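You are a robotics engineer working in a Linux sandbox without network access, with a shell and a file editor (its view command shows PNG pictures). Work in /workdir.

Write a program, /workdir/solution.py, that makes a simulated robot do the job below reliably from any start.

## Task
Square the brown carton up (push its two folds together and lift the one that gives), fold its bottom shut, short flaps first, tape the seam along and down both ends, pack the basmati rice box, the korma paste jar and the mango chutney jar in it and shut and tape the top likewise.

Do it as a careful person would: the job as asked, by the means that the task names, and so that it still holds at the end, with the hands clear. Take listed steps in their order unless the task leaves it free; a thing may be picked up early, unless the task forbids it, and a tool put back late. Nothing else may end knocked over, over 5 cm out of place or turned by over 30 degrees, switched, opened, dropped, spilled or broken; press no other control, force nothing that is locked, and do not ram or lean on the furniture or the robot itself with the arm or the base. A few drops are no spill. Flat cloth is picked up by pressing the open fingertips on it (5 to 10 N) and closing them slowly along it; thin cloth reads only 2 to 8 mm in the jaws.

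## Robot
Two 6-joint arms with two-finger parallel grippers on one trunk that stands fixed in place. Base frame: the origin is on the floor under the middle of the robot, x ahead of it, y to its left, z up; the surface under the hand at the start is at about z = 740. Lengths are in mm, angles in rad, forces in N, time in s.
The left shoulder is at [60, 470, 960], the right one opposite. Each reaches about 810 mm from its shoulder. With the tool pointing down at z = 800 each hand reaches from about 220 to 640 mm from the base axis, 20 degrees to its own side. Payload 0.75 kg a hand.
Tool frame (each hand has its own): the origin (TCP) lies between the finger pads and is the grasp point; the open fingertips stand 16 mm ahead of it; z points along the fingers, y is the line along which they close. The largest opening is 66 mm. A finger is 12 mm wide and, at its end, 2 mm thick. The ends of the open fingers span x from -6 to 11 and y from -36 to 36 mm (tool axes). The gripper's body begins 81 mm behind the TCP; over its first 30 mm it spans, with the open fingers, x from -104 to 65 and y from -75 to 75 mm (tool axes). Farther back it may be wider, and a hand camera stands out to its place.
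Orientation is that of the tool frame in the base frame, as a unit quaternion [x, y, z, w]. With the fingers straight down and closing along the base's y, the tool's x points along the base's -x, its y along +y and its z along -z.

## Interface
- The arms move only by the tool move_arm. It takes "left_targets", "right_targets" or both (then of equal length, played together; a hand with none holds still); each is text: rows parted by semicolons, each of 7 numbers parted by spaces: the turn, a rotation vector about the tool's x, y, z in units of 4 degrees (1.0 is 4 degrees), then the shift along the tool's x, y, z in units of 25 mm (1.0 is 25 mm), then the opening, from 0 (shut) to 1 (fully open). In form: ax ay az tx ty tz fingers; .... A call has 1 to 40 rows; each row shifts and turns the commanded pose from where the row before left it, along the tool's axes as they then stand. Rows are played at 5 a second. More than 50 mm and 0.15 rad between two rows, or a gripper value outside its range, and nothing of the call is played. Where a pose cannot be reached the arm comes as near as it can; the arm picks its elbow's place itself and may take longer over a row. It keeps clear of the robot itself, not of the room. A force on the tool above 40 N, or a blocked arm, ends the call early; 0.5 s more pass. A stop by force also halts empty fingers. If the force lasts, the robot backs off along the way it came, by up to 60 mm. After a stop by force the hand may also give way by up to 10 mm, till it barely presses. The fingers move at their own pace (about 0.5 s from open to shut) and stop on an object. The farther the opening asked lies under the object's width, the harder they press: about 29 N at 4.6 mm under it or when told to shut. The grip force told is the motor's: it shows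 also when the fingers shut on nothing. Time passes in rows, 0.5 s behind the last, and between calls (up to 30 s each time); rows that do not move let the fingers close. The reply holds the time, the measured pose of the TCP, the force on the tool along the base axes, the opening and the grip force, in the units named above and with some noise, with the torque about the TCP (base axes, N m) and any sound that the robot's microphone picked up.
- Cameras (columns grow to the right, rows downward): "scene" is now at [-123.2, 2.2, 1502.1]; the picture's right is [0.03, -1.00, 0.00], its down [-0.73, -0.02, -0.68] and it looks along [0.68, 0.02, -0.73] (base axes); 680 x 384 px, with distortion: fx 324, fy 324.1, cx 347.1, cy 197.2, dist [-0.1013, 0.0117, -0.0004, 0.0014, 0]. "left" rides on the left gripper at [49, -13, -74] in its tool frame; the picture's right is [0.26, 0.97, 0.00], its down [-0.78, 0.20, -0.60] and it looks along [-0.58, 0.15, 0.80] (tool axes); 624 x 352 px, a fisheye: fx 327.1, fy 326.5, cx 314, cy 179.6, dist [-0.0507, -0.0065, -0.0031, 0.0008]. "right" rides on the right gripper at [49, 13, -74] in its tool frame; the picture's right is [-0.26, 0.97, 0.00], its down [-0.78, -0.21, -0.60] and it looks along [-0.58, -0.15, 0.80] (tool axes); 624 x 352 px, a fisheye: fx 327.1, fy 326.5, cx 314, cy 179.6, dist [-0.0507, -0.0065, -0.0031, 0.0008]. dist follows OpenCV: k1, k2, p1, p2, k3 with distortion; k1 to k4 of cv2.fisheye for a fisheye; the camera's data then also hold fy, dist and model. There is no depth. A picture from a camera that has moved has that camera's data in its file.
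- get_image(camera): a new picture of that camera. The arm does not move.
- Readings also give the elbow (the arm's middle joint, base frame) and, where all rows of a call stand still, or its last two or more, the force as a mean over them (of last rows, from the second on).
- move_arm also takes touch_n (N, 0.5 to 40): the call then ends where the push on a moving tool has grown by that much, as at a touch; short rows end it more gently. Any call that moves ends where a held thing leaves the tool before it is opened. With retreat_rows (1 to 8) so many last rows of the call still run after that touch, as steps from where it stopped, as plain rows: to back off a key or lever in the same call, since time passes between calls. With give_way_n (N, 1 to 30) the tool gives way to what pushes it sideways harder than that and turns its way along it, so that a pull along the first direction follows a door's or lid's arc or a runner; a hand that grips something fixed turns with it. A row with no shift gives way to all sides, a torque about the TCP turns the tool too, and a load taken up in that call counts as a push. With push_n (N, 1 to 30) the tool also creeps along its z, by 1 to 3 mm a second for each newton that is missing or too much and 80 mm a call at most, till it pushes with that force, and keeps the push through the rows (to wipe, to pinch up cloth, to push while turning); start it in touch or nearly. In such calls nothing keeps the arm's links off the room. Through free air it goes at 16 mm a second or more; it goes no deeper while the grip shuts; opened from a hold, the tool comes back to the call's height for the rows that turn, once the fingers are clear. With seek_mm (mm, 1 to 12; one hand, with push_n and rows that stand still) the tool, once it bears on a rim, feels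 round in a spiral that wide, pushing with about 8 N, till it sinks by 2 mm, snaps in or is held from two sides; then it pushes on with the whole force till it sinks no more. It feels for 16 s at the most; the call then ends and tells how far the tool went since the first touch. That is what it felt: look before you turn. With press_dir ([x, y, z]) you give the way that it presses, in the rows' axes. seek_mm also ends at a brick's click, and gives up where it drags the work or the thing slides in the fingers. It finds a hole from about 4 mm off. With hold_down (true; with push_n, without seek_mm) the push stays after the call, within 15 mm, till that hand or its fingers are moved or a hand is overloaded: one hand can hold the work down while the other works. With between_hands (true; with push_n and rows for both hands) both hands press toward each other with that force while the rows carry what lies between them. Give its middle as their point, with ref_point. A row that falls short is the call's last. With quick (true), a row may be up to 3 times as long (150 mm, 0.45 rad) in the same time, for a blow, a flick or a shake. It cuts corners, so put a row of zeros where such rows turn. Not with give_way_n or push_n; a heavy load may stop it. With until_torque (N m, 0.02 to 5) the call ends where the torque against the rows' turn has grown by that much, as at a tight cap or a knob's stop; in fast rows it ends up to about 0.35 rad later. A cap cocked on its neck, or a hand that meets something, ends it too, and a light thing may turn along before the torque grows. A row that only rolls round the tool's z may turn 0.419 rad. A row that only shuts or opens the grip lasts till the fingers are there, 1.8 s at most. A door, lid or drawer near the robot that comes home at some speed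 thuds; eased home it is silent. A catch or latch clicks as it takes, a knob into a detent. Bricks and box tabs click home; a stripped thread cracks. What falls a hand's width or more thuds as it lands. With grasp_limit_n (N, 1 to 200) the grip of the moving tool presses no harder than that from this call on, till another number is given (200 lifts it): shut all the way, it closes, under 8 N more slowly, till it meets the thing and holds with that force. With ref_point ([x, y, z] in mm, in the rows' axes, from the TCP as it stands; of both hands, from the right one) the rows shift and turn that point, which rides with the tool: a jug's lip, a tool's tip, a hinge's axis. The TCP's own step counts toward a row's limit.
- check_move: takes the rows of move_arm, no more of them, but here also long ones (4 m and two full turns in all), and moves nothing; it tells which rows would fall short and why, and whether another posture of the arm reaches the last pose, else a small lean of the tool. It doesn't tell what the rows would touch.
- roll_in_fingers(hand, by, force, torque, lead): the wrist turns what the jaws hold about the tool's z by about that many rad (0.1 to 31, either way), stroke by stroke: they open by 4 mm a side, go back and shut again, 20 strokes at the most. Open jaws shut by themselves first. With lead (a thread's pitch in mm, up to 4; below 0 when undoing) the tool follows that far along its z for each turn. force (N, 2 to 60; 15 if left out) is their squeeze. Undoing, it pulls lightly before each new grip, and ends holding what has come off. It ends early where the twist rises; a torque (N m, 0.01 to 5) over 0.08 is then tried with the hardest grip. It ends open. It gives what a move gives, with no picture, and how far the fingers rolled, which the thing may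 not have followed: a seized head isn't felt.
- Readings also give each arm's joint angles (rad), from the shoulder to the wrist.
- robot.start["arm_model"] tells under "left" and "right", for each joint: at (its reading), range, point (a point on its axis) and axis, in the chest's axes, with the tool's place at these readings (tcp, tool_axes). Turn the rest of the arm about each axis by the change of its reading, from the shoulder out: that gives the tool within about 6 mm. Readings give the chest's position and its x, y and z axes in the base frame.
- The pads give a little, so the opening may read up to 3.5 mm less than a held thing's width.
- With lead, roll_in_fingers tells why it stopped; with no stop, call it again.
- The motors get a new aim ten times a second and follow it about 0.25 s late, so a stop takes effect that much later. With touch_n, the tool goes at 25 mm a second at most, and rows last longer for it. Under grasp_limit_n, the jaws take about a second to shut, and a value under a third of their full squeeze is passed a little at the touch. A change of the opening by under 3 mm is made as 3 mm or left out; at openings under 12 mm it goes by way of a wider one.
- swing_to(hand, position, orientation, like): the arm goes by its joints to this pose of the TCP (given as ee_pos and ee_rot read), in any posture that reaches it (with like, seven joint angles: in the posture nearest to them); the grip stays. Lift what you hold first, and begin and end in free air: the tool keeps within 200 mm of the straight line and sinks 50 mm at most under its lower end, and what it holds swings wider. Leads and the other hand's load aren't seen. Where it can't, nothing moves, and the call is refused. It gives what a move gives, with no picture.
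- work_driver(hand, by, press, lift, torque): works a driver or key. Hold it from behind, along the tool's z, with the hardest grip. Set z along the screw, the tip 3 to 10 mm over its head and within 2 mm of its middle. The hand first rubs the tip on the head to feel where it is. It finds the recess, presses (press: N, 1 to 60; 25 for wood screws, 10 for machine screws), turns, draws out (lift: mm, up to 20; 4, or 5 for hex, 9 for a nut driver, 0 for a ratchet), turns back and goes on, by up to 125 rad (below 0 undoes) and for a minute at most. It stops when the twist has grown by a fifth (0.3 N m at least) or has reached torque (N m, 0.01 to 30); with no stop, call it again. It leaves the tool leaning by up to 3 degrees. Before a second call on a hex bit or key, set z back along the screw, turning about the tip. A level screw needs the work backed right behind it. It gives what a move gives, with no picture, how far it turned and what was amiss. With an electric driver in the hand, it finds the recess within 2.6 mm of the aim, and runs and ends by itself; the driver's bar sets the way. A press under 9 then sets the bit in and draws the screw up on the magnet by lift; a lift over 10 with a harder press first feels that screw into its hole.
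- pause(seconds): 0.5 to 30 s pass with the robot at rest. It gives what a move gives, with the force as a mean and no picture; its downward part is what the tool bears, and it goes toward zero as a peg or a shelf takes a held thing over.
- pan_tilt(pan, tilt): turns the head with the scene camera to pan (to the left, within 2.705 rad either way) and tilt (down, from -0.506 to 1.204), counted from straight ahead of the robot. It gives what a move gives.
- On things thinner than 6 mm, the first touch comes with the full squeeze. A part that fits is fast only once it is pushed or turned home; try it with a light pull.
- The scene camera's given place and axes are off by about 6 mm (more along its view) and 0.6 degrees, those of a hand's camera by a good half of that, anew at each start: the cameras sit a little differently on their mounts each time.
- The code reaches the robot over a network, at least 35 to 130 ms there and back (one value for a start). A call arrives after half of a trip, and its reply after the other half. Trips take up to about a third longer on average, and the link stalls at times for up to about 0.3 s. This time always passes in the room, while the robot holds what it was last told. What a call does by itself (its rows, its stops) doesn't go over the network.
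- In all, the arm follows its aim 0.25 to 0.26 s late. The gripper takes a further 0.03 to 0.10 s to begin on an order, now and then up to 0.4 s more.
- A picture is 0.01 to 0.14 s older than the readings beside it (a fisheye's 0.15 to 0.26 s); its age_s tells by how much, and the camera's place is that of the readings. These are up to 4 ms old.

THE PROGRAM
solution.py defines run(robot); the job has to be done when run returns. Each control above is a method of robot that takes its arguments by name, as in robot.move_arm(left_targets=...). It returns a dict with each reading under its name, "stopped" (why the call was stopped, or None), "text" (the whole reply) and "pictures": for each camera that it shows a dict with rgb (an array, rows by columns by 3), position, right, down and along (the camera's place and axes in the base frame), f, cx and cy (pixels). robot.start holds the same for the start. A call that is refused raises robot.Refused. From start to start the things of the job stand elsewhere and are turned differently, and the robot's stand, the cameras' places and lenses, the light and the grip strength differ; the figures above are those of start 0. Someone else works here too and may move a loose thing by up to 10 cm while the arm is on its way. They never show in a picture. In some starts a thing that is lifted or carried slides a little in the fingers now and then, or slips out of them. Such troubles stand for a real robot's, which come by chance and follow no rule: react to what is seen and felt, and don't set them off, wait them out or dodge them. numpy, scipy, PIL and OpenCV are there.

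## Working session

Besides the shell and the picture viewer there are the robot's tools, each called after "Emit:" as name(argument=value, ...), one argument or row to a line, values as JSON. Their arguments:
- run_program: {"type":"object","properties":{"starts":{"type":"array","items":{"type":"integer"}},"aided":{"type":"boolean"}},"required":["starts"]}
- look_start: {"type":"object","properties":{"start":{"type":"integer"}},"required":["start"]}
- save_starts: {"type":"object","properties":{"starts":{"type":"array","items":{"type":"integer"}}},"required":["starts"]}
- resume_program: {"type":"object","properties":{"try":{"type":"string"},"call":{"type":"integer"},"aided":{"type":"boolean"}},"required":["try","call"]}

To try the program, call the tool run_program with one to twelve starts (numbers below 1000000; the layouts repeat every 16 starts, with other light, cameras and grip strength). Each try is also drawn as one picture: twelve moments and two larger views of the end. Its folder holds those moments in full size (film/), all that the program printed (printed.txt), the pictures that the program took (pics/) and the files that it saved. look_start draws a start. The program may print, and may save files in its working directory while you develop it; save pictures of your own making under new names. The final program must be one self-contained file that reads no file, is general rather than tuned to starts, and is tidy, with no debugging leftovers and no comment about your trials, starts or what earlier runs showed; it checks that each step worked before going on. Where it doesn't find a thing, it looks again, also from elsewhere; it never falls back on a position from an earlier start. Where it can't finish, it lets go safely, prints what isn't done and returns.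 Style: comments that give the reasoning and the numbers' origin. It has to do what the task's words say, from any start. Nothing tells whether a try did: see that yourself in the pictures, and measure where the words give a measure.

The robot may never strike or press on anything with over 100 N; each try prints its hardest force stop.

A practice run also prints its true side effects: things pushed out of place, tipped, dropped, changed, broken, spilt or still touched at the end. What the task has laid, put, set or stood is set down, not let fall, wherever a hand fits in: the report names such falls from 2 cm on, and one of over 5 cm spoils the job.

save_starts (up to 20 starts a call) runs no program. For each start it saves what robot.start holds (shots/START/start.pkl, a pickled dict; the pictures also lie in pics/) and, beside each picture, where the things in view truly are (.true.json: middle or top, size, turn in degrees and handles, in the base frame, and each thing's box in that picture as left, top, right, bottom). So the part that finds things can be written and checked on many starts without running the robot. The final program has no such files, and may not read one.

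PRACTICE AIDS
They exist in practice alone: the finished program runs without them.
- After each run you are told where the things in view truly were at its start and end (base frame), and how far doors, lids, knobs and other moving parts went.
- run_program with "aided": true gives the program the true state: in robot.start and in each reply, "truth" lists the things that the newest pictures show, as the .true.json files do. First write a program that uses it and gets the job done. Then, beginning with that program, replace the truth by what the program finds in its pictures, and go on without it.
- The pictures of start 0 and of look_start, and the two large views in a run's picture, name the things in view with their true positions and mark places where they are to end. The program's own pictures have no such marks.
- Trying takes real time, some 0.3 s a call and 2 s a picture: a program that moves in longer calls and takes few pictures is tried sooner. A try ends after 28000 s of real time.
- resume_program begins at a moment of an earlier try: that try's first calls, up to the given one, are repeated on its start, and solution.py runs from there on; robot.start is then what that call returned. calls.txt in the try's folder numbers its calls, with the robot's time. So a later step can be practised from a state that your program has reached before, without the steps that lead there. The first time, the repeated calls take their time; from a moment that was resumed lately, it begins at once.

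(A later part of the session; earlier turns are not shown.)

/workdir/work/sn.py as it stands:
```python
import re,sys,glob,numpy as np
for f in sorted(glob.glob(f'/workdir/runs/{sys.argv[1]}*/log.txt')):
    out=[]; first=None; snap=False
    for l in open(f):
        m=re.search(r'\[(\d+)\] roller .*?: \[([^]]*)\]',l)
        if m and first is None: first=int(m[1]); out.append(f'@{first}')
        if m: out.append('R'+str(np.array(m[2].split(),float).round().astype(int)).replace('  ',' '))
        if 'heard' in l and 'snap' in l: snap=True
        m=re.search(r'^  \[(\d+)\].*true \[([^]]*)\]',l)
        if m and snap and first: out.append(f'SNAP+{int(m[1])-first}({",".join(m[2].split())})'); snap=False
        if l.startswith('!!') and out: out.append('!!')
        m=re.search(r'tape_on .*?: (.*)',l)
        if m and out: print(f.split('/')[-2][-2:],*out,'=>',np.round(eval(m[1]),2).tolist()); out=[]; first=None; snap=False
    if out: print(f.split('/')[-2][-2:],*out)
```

```bash
cd /workdir; cp -r src bak/src131; ./st 131; python3 work/sn.py 131 | sed 's/R\[[0-9 ]*\] R\[\([0-9 ]*\)\] SNAP/R[\1] SNAP/'; tail -5 runs/131_start50/log.txt | cut -c1-250; tail -5 runs/131_start50/printed.txt
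```

```text
## 131_start43 1:calibrate 2:room 3:room 4:room 5:fetch 6:open_up 7:stand_up 8:short 9:short 10:short 
   [4] carton EYE-OFF [-7.8  9.2] -0.5
!! [50] row 6 (left hand): the held thing left the tool :: put:1305 < make_room:1371
!! [177] row 9 (right hand):  40 N :: fold_short_bottom:1650
!! [220] row 5 (left hand):  40 N :: fold_short_bottom:1653
!! END [263] GiveUp('patience') :: count:2130
## 131_start44 1:calibrate 2:room 3:room 4:room 5:room 6:room 
!! [76] row 7 (left hand):  44 N :: put:1315 < make_room:1371
!! [108] row 6 (left hand):  44 N :: put:1315 < make_room:1371
!! [141] row 7 (left hand):  41 N :: put:1315 < make_room:1371
!! END [171] GiveUp('patience') :: count:2130
## 131_start47 1:calibrate 2:room 3:room 4:room 5:fetch 6:open_up 7:stand_up 8:short 9:long 10:tape 11:g 12:ok 13:tip_over 14:set_upright 15:splay 16:pack 
    >>[308] heard: thud
!! [308] row 14 (left hand): the held thing left the tool :: put:1305 < pack:1387
      rice box score 0.30 LOW
      rice box score 0.00 LOW
!! [323] the rice box is nowhere to be seen :: goods:1056 < next_step:1206
!! [338] the rice box is nowhere to be seen :: goods:1056 < next_step:1206
!! END [353] GiveUp('patience') :: count:2130
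## 131_start48 1:calibrate 2:room 3:room 4:room 5:fetch 6:fetch 7:open_up 8:stand_up 9:short 10:long 11:tape 12:g 13:ok 14:tip_over 15:set_upright 16:splay 17:pack 18:pack 19:pack 20:top 21:tape 22:g 23:ok done 
   [40] carton EYE-OFF [  30.3 -148.8] 80.9
   [292] carton_by_hands EYE-OFF [-11.9   2.3] 1.3
## 131_start49 1:calibrate 2:room 3:room 4:room 5:room 6:fetch 7:fetch 8:open_up 9:stand_up 10:short 11:long 12:tape 13:g 14:ok 15:tip_over 16:set_upright 17:splay 18:pack 19:pack 20:pack 21:top 22:tape 23:g 24:ok done 
!! [94] row 7 (left hand): the held thing left the tool :: put:1305 < make_room:1371
   [244] carton_by_hands EYE-OFF [-12.1   2.8] 0.4
## 131_start50 1:calibrate 2:room 3:room 4:fetch 5:fetch 6:open_up 7:stand_up 8:short 
   [4] carton EYE-OFF [-7.2 13.3] 0.2
!! [170] row 9 (right hand):  41 N :: fold_short_bottom:1650
## 131_start51 1:calibrate 2:room 3:fetch 4:open_up 5:stand_up 6:short 7:long 8:tape 9:g 10:tape 11:g 12:tape 13:g 14:tape 15:g 16:ok 17:tip_over 18:set_upright 19:splay 20:pack 21:pack 22:pack 23:top 24:tape 25:g 26:ok done 
## 131_start52 1:calibrate 2:room 3:room 4:fetch 5:open_up 6:stand_up 7:short 8:long 9:tape 10:g 11:ok 12:tip_over 13:set_upright 14:splay 15:pack 16:pack 17:pack 18:top 19:tape 20:g 21:ok done 
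   [4] carton EYE-OFF [-7.  14.6] -0.1
!! [66] the rice box is not under the hand :: good_under_hand:1062 < pick:1282 < make_room:1359
## 131_start53 1:calibrate 2:room 3:room 4:room 5:fetch 6:fetch 7:open_up 8:stand_up 9:short 10:short 11:short 12:short 
   [124] carton EYE-OFF [  54.9 -181.9] 74.9
!! [199] row 9 (right hand):  40 N :: fold_short_bottom:1650
!! [242] row 5 (left hand):  40 N :: fold_short_bottom:1653
!! [285] row 5 (left hand):  40 N :: fold_short_bottom:1653
!! END [328] GiveUp('patience') :: count:2130
## 131_start54 1:calibrate 2:room 3:room 4:fetch 5:open_up 6:stand_up 7:short 8:long 9:tape 10:g 11:ok 12:tip_over 13:set_upright 14:splay 15:pack 16:pack 17:pack 18:pack 19:top 20:tape 21:g 22:ok done 
!! [287] the rice box is not under the hand :: good_under_hand:1062 < pick:1282 < pack:1382
## 131_start55 1:calibrate 2:room 3:room 4:room 5:fetch 6:open_up 7:stand_up 8:short 9:long 10:tape 11:g 12:ok 13:tip_over 14:set_upright 15:splay 16:pack 17:pack 18:pack 19:top 20:tape 21:g 22:ok done 
## 131_start56 1:calibrate 2:room 3:room 4:room 5:fetch 6:fetch 7:fetch 8:open_up 9:stand_up 10:short 11:long 12:tape 13:g 14:ok 15:tip_over 16:set_upright 17:splay 18:pack 19:pack 20:pack 21:top 22:tape 23:g 24:ok done 
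47 @208 R[184 35  4] R[186 35  6] SNAP+29(275,-43,7) => [1.0, 68.0, 60.0]
48 @235 R[186 35 10] R[190 35 15] SNAP+30(282,-38,10) => [1.0, 68.0, 60.0]
48 @445 R[185 35 12] SNAP+2(-124,-8,-51) SNAP+5(-123,0,-34) R[186 35 22] SNAP+31(266,-37,16) => [1.0, 68.0, 68.0]
49 @254 R[188 35 28] R[191 35 28] SNAP+29(273,-43,9) => [1.0, 68.0, 60.0]
49 @457 R[188 35 27] R[189 35 26] SNAP+30(264,-41,16) => [1.0, 68.0, 68.0]
51 @183 R[189 35 20] SNAP+10(-47,1,17) R[192 35 22] SNAP+29(276,-38,10) => [0.83, 68.0, 62.0]
51 @254 R[188 35 19] SNAP+10(-46,-8,16) R[189 35 20] SNAP+29(273,-47,11) => [0.83, 68.0, 60.0]
51 @324 R[189 35 26] SNAP+11(16,-7,17) R[189 35 28] SNAP+28(272,-48,9) => [0.83, 68.0, 60.0]
51 @394 R[185 35 10] R[190 35 18] SNAP+29(271,-48,15) => [1.0, 68.0, 60.0]
51 @603 R[188 35 14] SNAP+2(-130,-14,-52) SNAP+4(-130,-11,-33) R[189 35 24] SNAP+31(261,-37,19) => [1.0, 68.0, 68.0]
52 @190 R[182 35 19] R[185 35 18] SNAP+29(267,-32,9) => [1.0, 66.0, 60.0]
52 @404 R[187 35 20] R[186 35 15] SNAP+28(132,-3,-45) SNAP+29(256,-33,14) => [1.0, 68.0, 68.0]
54 @192 R[185 35  7] R[186 35 10] SNAP+29(274,-37,2) => [1.0, 68.0, 62.0]
54 @402 R[186 35 11] SNAP+2(-126,-8,-53) SNAP+4(-124,-5,-37) R[186 35 16] SNAP+29(270,-37,13) => [1.0, 68.0, 68.0]
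55 @225 R[185 35 14] R[187 35 19] SNAP+30(278,-38,7) => [1.0, 68.0, 60.0]
55 @437 R[185 35 15] SNAP+2(-128,-7,-51) SNAP+5(-126,-2,-31) R[184 35 24] SNAP+31(265,-34,18) => [1.0, 68.0, 68.0]
56 @256 R[183 35 14] R[186 35 20] SNAP+30(267,-38,6) => [1.0, 66.0, 58.0]
56 @476 R[186 35 17] SNAP+3(-133,-8,-52) SNAP+4(-133,-5,-31) R[186 35 24] SNAP+30(261,-34,15) => [1.0, 68.0, 68.0]
  [173] r [418 -73 968] e[-1  2  4] F[-6 -5  0] w65.7 | (357,-20) 30 t0 btf=-2 fbf=-9 lbf=35 lw=83 rbf=20
  [174] r [ 416  -72 1028] e[ -3   2 -12] F[8 8 1] w65.7 | (357,-20) 30 t0 btf=-2 fbf=-9 lbf=35 lw=83 rbf=20
  [175] l [ 302  470 1057] e[ 13 498  17] F[9 0 2] w0.0 | 
  [176] r [ 301 -469 1057] e[-118 -394   17] F[6 1 4] w65.7 | 
-- @176
```

```bash
cd /workdir && W=175 ./sl 43 8 8 131 | grep -v score | sed 's/ flaps.*err/ err/; s/true sh \([0-9]*\).*/sh \1/' | head -24;  W=175 ./sl 55 8 8 131 | grep -v score | sed 's/ flaps.*err/ err/; s/true sh \([0-9]*\).*/sh \1/' | sed -n 8,22p; W=175 ./sl 55 9 9 130 | grep -v score | sed 's/ flaps.*err/ err/; s/true sh \([0-9]*\).*/sh \1/' | sed -n 8,22p; sed -n 1648,1653p runs/131_start43/solution.py
```

```text
== 8 fold_short_bottom @157 t=280 real 318
 [159] l [277 147 1017] e[-2 1 -9] F[-5 7 -3] w52.4 | r [265 -250 1022] e[-3 -4 -4] F[-4 -5 -2] w51.7 | (342,-53) 1 lw=42
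 [160] l [339 56 1015] e[-1 1 -11] F[-9 12 -5] w52.4 | r [343 -168 1019] e[0 -3 -7] F[-6 -8 -4] w51.7 | (342,-53) 1 lw=42
 [161] carton_by_hands 0.9s: bottom up [342.4 -56.5] psi 1.2 sh 42 err [-3.5 0.5] 0.0 sh 42
 [162] l [340 54 974] e[-1 -1 -7] F[0 -1 4] w52.4 | r [343 -166 979] e[0 -1 -2] F[2 1 5] w51.7 | (342,-53) 1 lw=42
 [163] l [340 54 974] e[-1 0 -7] F[2 -2 5] w2.7 | r [343 -166 978] e[0 -1 -3] F[4 3 7] w2.7 | (341,-54) 2 lw=42
 [164] l [345 55 973] e[-7 -5 -8] F[3 -7 9] w3.7 | r [353 -160 978] e[1 0 -3] F[-2 -2 2] w3.7 | (350,-51) 2 ftf=-2 lw=135
 [165] l [311 49 973] e[10 3 -8] F[9 -10 8] w2.4 | r [406 -147 978] e[-2 -1 -3] F[-9 -8 0] w2.7 | (361,-47) 25 ftf=9 lw=121 rtf=-2
 [166] l [265 10 973] e[1 1 -8] F[-5 13 -2] w2.4 | r [450 -110 978] e[-1 -2 -3] F[-12 -12 1] w2.7 | (359,-48) 56 btf=3 lw=92
 [167] carton_by_hands 0.7s: bottom up [357.4 -49.4] psi 55.5 sh 90 err [0.7 -1.9] -0.5 sh 92
 [168] l [263 6 973] e[0 2 -8] F[-5 13 0] w2.4 | r [453 -106 978] e[-1 -2 -3] F[-12 -12 0] w2.7 | (359,-48) 59 btf=2 lw=92
 [169] carton_by_hands 0.6s: bottom up [356.8 -49.4] psi 58.2 sh 90 err [1.5 -2.1] -0.4 sh 92
 [170] l [264 3 973] e[-5 -3 6] F[1 -3 18] w2.7 | r [453 -106 978] e[7 -9 -3] F[-8 -10 0] w2.7 | (359,-49) 59 lbf=3 lw=91
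 [171] r [432 -77 967] e[25 -21 -3] F[4 -7 4] w48.3 | (351,-50) 60 btf=-3 ftf=2 lbf=6 lw=86 rbf=32
 [172] l [253 -1 963] e[-4 -1 -4] F[0 -1 6] w40.1 | (337,-40) 60 bbf=-3 btf=-2 lbf=6 lw=80 rbf=32
 [173] l [255 -2 1018] e[-2 -2 -19] F[-2 4 -5] w39.4 | (333,-37) 60 bbf=-3 lw=79 rbf=30
 [174] l [181 139 1028] e[1 -1 -9] F[2 -9 3] | (331,-35) 59 bbf=-4 lw=79 rbf=30
 [175] l [216 36 987] e[-1 0 -5] F[0 -1 4] | (331,-35) 59 bbf=-4 lw=79 rbf=30
 [176] l [284 -13 959] e[-20 -3 -8] F[-12 17 6] | (344,-44) 58 bbf=-2 fbf=-11 lbf=60 lw=82 rbf=32
 >>[177] stopped in row 9 (right hand): the force on the tool passed its limit at 40 N (the readings are from after the stop); the commanded pose is now the measured one
 [177] l [284 -27 949] e[-23 -8 24] F[-1 2 0] | r [425 -80 968] e[18 0 47] F[-9 -10 1] w49.6 | (340,-54) 60 btf=-2 fbf=-15 ftf=6 lbf=70 lw=83 rbf=30
fold_short_bottom: stopped in row 9 (right hand): the force on the tool passed its limit at 40 N (the readings are from after the stop); the commanded pose is now the measured
!! [177] stopped in row 9 (right hand): the force on the tool passed its limit at 40 N (the readings are from after the stop); the commanded pose is now the measured one :: pl
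 [179] l [283 -27 1028] e[-1 -1 -12] F[-2 -1 -5] | (340,-53) 60 fbf=-9 ftf=4 lbf=35 lw=83 rbf=28
 [169] l [310 49 975] e[8 3 -6] F[9 -11 10] w2.4 | r [407 -150 980] e[-1 -4 -1] F[-8 -9 5] w2.4 | (354,-48) 26 lw=119
 [170] l [267 12 975] e[3 3 -6] F[-6 15 1] w2.4 | r [452 -112 980] e[1 -4 -1] F[-12 -12 2] w2.4 | (355,-48) 56 btf=5 lw=91
 [171] carton_by_hands 0.6s: bottom up [356.1 -50. ] psi 56.7 sh 88 err [-2.1 -1.1] 0.4 sh 91
 [172] l [267 10 975] e[-3 0 6] F[0 -4 16] w2.4 | r [452 -112 980] e[9 -12 -1] F[-4 -7 5] w2.4 | (355,-48) 57 btf=4 lbf=2 lw=91
 [173] r [417 -70 965] e[11 -11 -5] F[1 -4 4] w44.8 | (353,-50) 58 ftf=2 lbf=2 rbf=58
 [174] l [264 8 967] e[0 1 -2] F[1 1 3] w39.5 | (343,-44) 58 lw=87 rbf=56
 [175] l [264 9 1030] e[0 1 -7] F[-7 15 -7] w39.5 | (343,-44) 58 lw=87 rbf=56
 [176] l [182 143 1029] e[1 0 -8] F[2 -10 4] | (343,-44) 58 lw=87 rbf=56
 [177] l [219 41 989] e[0 1 -3] F[0 -2 4] | (343,-44) 58 lw=87 rbf=56
 [178] l [291 -9 960] e[-13 1 -8] F[-9 14 1] | (349,-51) 58 bbf=-2 fbf=-2 ftf=2 lbf=56 lw=86 rbf=57
 [179] l [305 -19 924] e[-3 -1 0] F[1 -3 6] | r [401 -80 905] e[-5 3 -16] F[13 14 2] | (350,-54) 58 ftf=2 lbf=97 lw=89 rbf=112
 [180] l [288 13 885] e[29 3 3] F[20 -24 8] | r [413 -80 876] e[-42 37 -6] F[-21 -2 2] | (347,-38) 57 t1 btf=5 lbf=150 lw=89 rbf=149
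 [182] l [298 -8 932] e[0 4 -24] F[2 -4 -4] | r [412 -91 933] e[-2 -3 -23] F[2 1 -5] | (346,-47) 56 lw=88
 [183] l [249 86 1025] e[0 -1 -12] F[5 -11 3] | r [342 -168 1025] e[2 1 -12] F[8 7 3] | (346,-47) 56 lw=88
 [184] l [303 470 1056] e[53 383 19] F[8 0 2] | 
 [176] l [298 47 972] e[5 2 -9] F[9 -14 6] w2.4 | r [400 -149 977] e[0 -2 -4] F[-8 -7 1] w2.4 | (345,-49) 27 lw=118
 [177] l [249 9 973] e[1 3 -8] F[-5 14 0] w2.4 | r [435 -113 977] e[0 -2 -4] F[-12 -11 1] w2.4 | (337,-50) 57 btf=3 lw=91
 [178] carton_by_hands 0.6s: bottom up [340.8 -50.8] psi 57.1 sh 89 err [-3.7 1.1] 0.4 sh 91
 [179] l [248 6 972] e[-7 -2 4] F[0 -6 18] w2.4 | r [435 -112 977] e[7 -9 -4] F[1 -2 6] w2.4 | (336,-51) 58 btf=2 lbf=3
 [180] r [401 -72 963] e[11 -11 -7] F[-8 -13 0] w45.8 | (335,-52) 58 lbf=2 rbf=57
 [181] l [247 5 963] e[1 1 -4] F[-1 1 3] w39.5 | (326,-47) 58 lw=86 rbf=57
 [182] l [246 5 1029] e[0 1 -8] F[-7 16 -6] w39.5 | (326,-47) 58 lw=86 rbf=57
 [183] l [170 142 1030] e[1 0 -7] F[2 -10 2] | (326,-47) 58 lw=86 rbf=57
 [184] l [202 39 989] e[-1 1 -3] F[1 0 5] | (326,-47) 58 lw=86 rbf=57
 [185] l [275 -10 960] e[-13 1 -7] F[-7 14 1] | (332,-52) 58 bbf=-2 lbf=56 lw=86 rbf=57
 [186] l [289 -22 925] e[-3 -3 1] F[-1 -3 7] | r [386 -79 905] e[-4 3 -16] F[12 13 2] | (333,-54) 59 ftf=2 lbf=96 lw=88 rbf=112
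 [187] l [273 11 885] e[31 2 2] F[19 -23 9] | r [399 -82 875] e[-41 35 -7] F[-21 -1 1] | (333,-40) 58 t1 btf=5 lbf=150 rbf=149
 [189] l [282 -9 932] e[0 4 -23] F[1 -3 -6] | r [399 -91 933] e[0 -2 -23] F[1 1 -5] | (333,-49) 59 lw=88
 [190] l [237 86 1026] e[1 -1 -11] F[4 -11 4] | r [328 -168 1024] e[2 3 -13] F[8 8 3] | (333,-49) 59 lw=88
 [191] l [302 471 1057] e[66 384 20] F[7 0 3] | 
            arms.come({"left": way("left", (0, 64, 20), gap=48)[0]}, high)
            arms.glide({"left": way("left", *self.FOLD_IN)}, step=7, rest=1)
            arms.glide({"left": way("left", *self.FOLD_DOWN, (100, 57, 20)),
                        "right": by_outer_finger((45, 77, 57, 20, 1), (30, 95, 57, 20), (0, 100, 57, 20))},
                       step=7, spin=4, rest=2)
        arms.glide({h: way(h, *self.CREASE) for h in HANDS}, step=7, spin=4)
```

```bash
cd /workdir && ./sl 47 16 16 131 | sed 's/ | (.*//' | head -16; grep -h "goods" runs/131_start47/log.txt | tail -1 | cut -c1-200; grep -h -B7 -A1 "the held thing left the tool;" runs/131_start4[39]/log.txt | grep -v "^make\|^!!\|score" | sed 's/ | (.*//' | cut -c1-120; ./sl 44 2 4 131 | grep "goods\|good_under\|==" | cut -c1-200; cat runs/130_start46/*.txt | grep -i "side eff\|dropped" | head; ls runs/130_start46
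```

```text
== 16 pack @298 t=638 real 674
 [301] l [521 184 978] e[-2 -1 -9] F[-13 8 -4] w65.8
 [302] l [520 187 842] e[-3 2 -3] F[1 -1 4] w65.8
 [303] good_under_hand 0.5s: r [521.4 182.8 -2.8] -0 err [8.4 0.8] -0 z 773 tilt 0
 [304] l [521 184 838] e[-4 4 -7] F[-12 8 0] w65.8
 [305] l [524 183 808] e[-1 2 -4] F[1 -1 3] w65.8
 [306] l [522 183 793] e[-2 2 -4] F[-1 1 4] w65.8
 [307] l [522 183 793] e[-2 2 -5] F[3 -1 4] w44.5
 >>[308] heard: thud
 >>[308] stopped in row 14 (left hand): the held thing left the tool; the commanded pose is now the measured one
 [308] l [523 182 967] e[-1 1 -48] F[-12 8 -4]
pack: stopped in row 14 (left hand): the held thing left the tool; the commanded pose is now the measured one
!! [308] stopped in row 14 (left hand): the held thing left the tool; the commanded pose is now the measured one :: play:290 < glide:304 < put:1305 < pack:1387
 [310] l [524 182 1025] e[1 0 -15] F[3 -1 -4]
 [311] r [299 -469 1053] e[-1 1 -7] F[0 0 -1]
 [312] l [302 469 1056] e[-222 287 16] F[8 -1 2] | 
!! [338] the rice box is nowhere to be seen :: goods:1056 < next_step:1206
  [43] l [383  30 978] e[-5  2 -9] F[-9 12 -2] w66.0
  [44] l [386  29 841] e[-2  1 -4] F[ 1 -1  4] w66.0
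   [45] good_under_hand 0.1s: k [386.   24.2  -1.2] -42 err [ 0.  -4.8] 0 z 773 tilt 0
  [46] l [387  27 837] e[-1  4 -8] F[-9 13 -1] w66.0
  [47] l [388  25 808] e[ 1  2 -5] F[ 2 -1  4] w66.0
  [48] l [388  25 795] e[ 0  2 -5] F[ 0 -1  4] w66.0
  [49] l [387  24 795] e[ 0  2 -5] F[ 4 -4  8] w49.0
    >>[50] stopped in row 6 (left hand): the held thing left the tool; the commanded pose is now the measured one
  [50] l [384  29 858] e[ -3   6 -57] F[ 1 -2  0] w0.0
  [52] l [ 384   29 1026] e[  0   0 -14] F[ 3 -4 -5] w0.0
--
   [136] carton 1.2s: lying [410.4 -66.2] psi -1.1 sh 33 flaps [0 0 0 0 0 0 0 0] | err [ 3.1 -1.6] -0.0 true  sh 34 [0 0
== 7 stand_up @135 t=244 real 288
  [137] r [ 274 -191  967] e[-1 -1 -2] F[-1  1  4] w66.0
  [138] r [ 274 -190  858] e[-1 -1 -1] F[0 2 4] w66.0
   [139] carton_by_hands 0.9s: lying [409.2 -67.4] psi -1.3 sh 34 flaps [0 0 0 0 0 0 0 0] | err [ 1.4 -3.2] -0.3 true  s
  [140] r [ 304 -192  831] e[-3 -2 -3] F[-2 -3  3] w66.0
  [141] r [ 308 -194  843] e[ -1  -4 -10] F[ 3  5 -8] w33.0
    >>[142] stopped in row 4 (right hand): the held thing left the tool; the commanded pose is now the measured one
  [142] r [ 316 -192  865] e[ -2  -2 -14] F[0 0 0] w19.0
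  [143] r [ 317 -193  873] e[-1 -2 -6] F[ 2  2 -7] w19.0
    >>[144] stopped in row 4 (right hand): the held thing left the tool; the commanded pose is now the measured one
  [144] r [ 327 -193  892] e[ -3  -2 -12] F[0 1 0] w9.9
--
  [87] l [553 124 838] e[ -6   1 -10] F[-17  12   0] w66.1
   [88] good_under_hand 0.5s: r [553.2 121.6  -1.2] -7 err [ 5.2 -0.4] 0 z 773 tilt 0
  [89] l [554 124 837] e[ -4   2 -11] F[-17  11  -1] w66.1
  [90] l [555 123 812] e[-2  1 -6] F[ 2 -1  4] w66.1
  [91] l [555 123 800] e[-2  1 -5] F[0 0 4] w66.1
  [92] l [551 125 791] e[ -2   3 -10] F[ 7 -5  2] w66.1
  [93] l [550 123 791] e[ -4   1 -10] F[ 8 -4  1] w44.8
    >>[94] stopped in row 7 (left hand): the held thing left the tool; the commanded pose is now the measured one
  [94] l [551 123 872] e[ -3   2 -43] F[10 -8  1] w0.0
  [96] l [ 552  123 1029] e[  1   0 -11] F[ 15 -10   2] w0.0
== 2 make_room @39 t=83 real 148
 [45] good_under_hand 0.5s: r [308.9 103.2 0.6] 82 err [0.9 2.2] -0 z 773 tilt 0
 [63] goods 0.3s: r [325.5 245. 0. ] -46 err [2.5 2. ] -1 z 773 tilt 0 | k [503. 164. 0.] 0 err [-2. 4.] 0 z 773 tilt 0 | m [463. 2. 0.] 0 err [8. 2.] 0 z 773 tilt 0
== 3 make_room @61 t=116 real 174
 [67] good_under_hand 0.2s: m [457.2 2.8 2.1] -37 err [2.2 2.8] 0 z 773 tilt 0
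 [96] goods 0.3s: r [327. 245. 0.] -46 err [2. 2.] -1 z 773 tilt 0 | k [503. 164. 0.] 0 err [-2. 4.] 0 z 773 tilt 0 | m [468. -2. 0.] 0 err [6. -1.] 0 z 773 tilt 0
== 4 make_room @94 t=169 real 224
 [100] good_under_hand 0.2s: m [464.8 1.6 1.8] -37 err [2.8 2.6] 0 z 773 tilt 0
 [126] goods 0.3s: r [327. 245.8 0. ] -46 err [2. 2.8] -1 z 773 tilt 0 | k [505. 164. 0.] 0 err [0. 4.] 0 z 773 tilt 0 | m [474. 1. 0.] 0 err [9. 0.] 0 z 773 tilt 0
calls.txt
film
film.png
log.txt
p
pics
printed.txt
solution.py
state
```

```bash
cd /workdir && ls && wc -l src/*.py dev/*.py && ./st 131
```

```text
__pycache__
bak
bld
dev
last
lg
mk
pics
rr
runs
shots
sl
solution.py
src
st
start0
tl
vis
work
   105 src/a_head.py
   286 src/b_arms.py
    42 src/c_model.py
    81 src/d1_camera.py
   109 src/d1_check.py
   222 src/d2_things.py
   141 src/d3_carton.py
   108 src/d4_eyes.py
   904 src/e_job.py
    23 dev/e.py
   100 dev/geo.py
   110 dev/lib.py
    98 dev/lib0.py
   157 dev/over.py
   262 dev/steps.py
    14 dev/x1.py
    29 dev/x_cal.py
     8 dev/x_film.py
    25 dev/x_open.py
  2824 total
## 131_start43 1:calibrate 2:room 3:room 4:room 5:fetch 6:open_up 7:stand_up 8:short 9:short 10:short 
   [4] carton EYE-OFF [-7.8  9.2] -0.5
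!! [50] row 6 (left hand): the held thing left the tool :: put:1305 < make_room:1371
!! [177] row 9 (right hand):  40 N :: fold_short_bottom:1650
!! [220] row 5 (left hand):  40 N :: fold_short_bottom:1653
!! END [263] GiveUp('patience') :: count:2130
## 131_start44 1:calibrate 2:room 3:room 4:room 5:room 6:room 
!! [76] row 7 (left hand):  44 N :: put:1315 < make_room:1371
!! [108] row 6 (left hand):  44 N :: put:1315 < make_room:1371
!! [141] row 7 (left hand):  41 N :: put:1315 < make_room:1371
!! END [171] GiveUp('patience') :: count:2130
## 131_start47 1:calibrate 2:room 3:room 4:room 5:fetch 6:open_up 7:stand_up 8:short 9:long 10:tape 11:g 12:ok 13:tip_over 14:set_upright 15:splay 16:pack 
    >>[308] heard: thud
!! [308] row 14 (left hand): the held thing left the tool :: put:1305 < pack:1387
      rice box score 0.30 LOW
      rice box score 0.00 LOW
!! [323] the rice box is nowhere to be seen :: goods:1056 < next_step:1206
!! [338] the rice box is nowhere to be seen :: goods:1056 < next_step:1206
!! END [353] GiveUp('patience') :: count:2130
## 131_start48 1:calibrate 2:room 3:room 4:room 5:fetch 6:fetch 7:open_up 8:stand_up 9:short 10:long 11:tape 12:g 13:ok 14:tip_over 15:set_upright 16:splay 17:pack 18:pack 19:pack 20:top 21:tape 22:g 23:ok done 
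   [40] carton EYE-OFF [  30.3 -148.8] 80.9
   [292] carton_by_hands EYE-OFF [-11.9   2.3] 1.3
## 131_start49 1:calibrate 2:room 3:room 4:room 5:room 6:fetch 7:fetch 8:open_up 9:stand_up 10:short 11:long 12:tape 13:g 14:ok 15:tip_over 16:set_upright 17:splay 18:pack 19:pack 20:pack 21:top 22:tape 23:g 24:ok done 
!! [94] row 7 (left hand): the held thing left the tool :: put:1305 < make_room:1371
   [244] carton_by_hands EYE-OFF [-12.1   2.8] 0.4
## 131_start50 1:calibrate 2:room 3:room 4:fetch 5:fetch 6:open_up 7:stand_up 8:short 
   [4] carton EYE-OFF [-7.2 13.3] 0.2
!! [170] row 9 (right hand):  41 N :: fold_short_bottom:1650
## 131_start51 1:calibrate 2:room 3:fetch 4:open_up 5:stand_up 6:short 7:long 8:tape 9:g 10:tape 11:g 12:tape 13:g 14:tape 15:g 16:ok 17:tip_over 18:set_upright 19:splay 20:pack 21:pack 22:pack 23:top 24:tape 25:g 26:ok done 
## 131_start52 1:calibrate 2:room 3:room 4:fetch 5:open_up 6:stand_up 7:short 8:long 9:tape 10:g 11:ok 12:tip_over 13:set_upright 14:splay 15:pack 16:pack 17:pack 18:top 19:tape 20:g 21:ok done 
   [4] carton EYE-OFF [-7.  14.6] -0.1
!! [66] the rice box is not under the hand :: good_under_hand:1062 < pick:1282 < make_room:1359
## 131_start53 1:calibrate 2:room 3:room 4:room 5:fetch 6:fetch 7:open_up 8:stand_up 9:short 10:short 11:short 12:short 
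   [124] carton EYE-OFF [  54.9 -181.9] 74.9
!! [199] row 9 (right hand):  40 N :: fold_short_bottom:1650
!! [242] row 5 (left hand):  40 N :: fold_short_bottom:1653
!! [285] row 5 (left hand):  40 N :: fold_short_bottom:1653
!! END [328] GiveUp('patience') :: count:2130
## 131_start54 1:calibrate 2:room 3:room 4:fetch 5:open_up 6:stand_up 7:short 8:long 9:tape 10:g 11:ok 12:tip_over 13:set_upright 14:splay 15:pack 16:pack 17:pack 18:pack 19:top 20:tape 21:g 22:ok done 
!! [287] the rice box is not under the hand :: good_under_hand:1062 < pick:1282 < pack:1382
## 131_start55 1:calibrate 2:room 3:room 4:room 5:fetch 6:open_up 7:stand_up 8:short 9:long 10:tape 11:g 12:ok 13:tip_over 14:set_upright 15:splay 16:pack 17:pack 18:pack 19:top 20:tape 21:g 22:ok done 
## 131_start56 1:calibrate 2:room 3:room 4:room 5:fetch 6:fetch 7:fetch 8:open_up 9:stand_up 10:short 11:long 12:tape 13:g 14:ok 15:tip_over 16:set_upright 17:splay 18:pack 19:pack 20:pack 21:top 22:tape 23:g 24:ok done 
```

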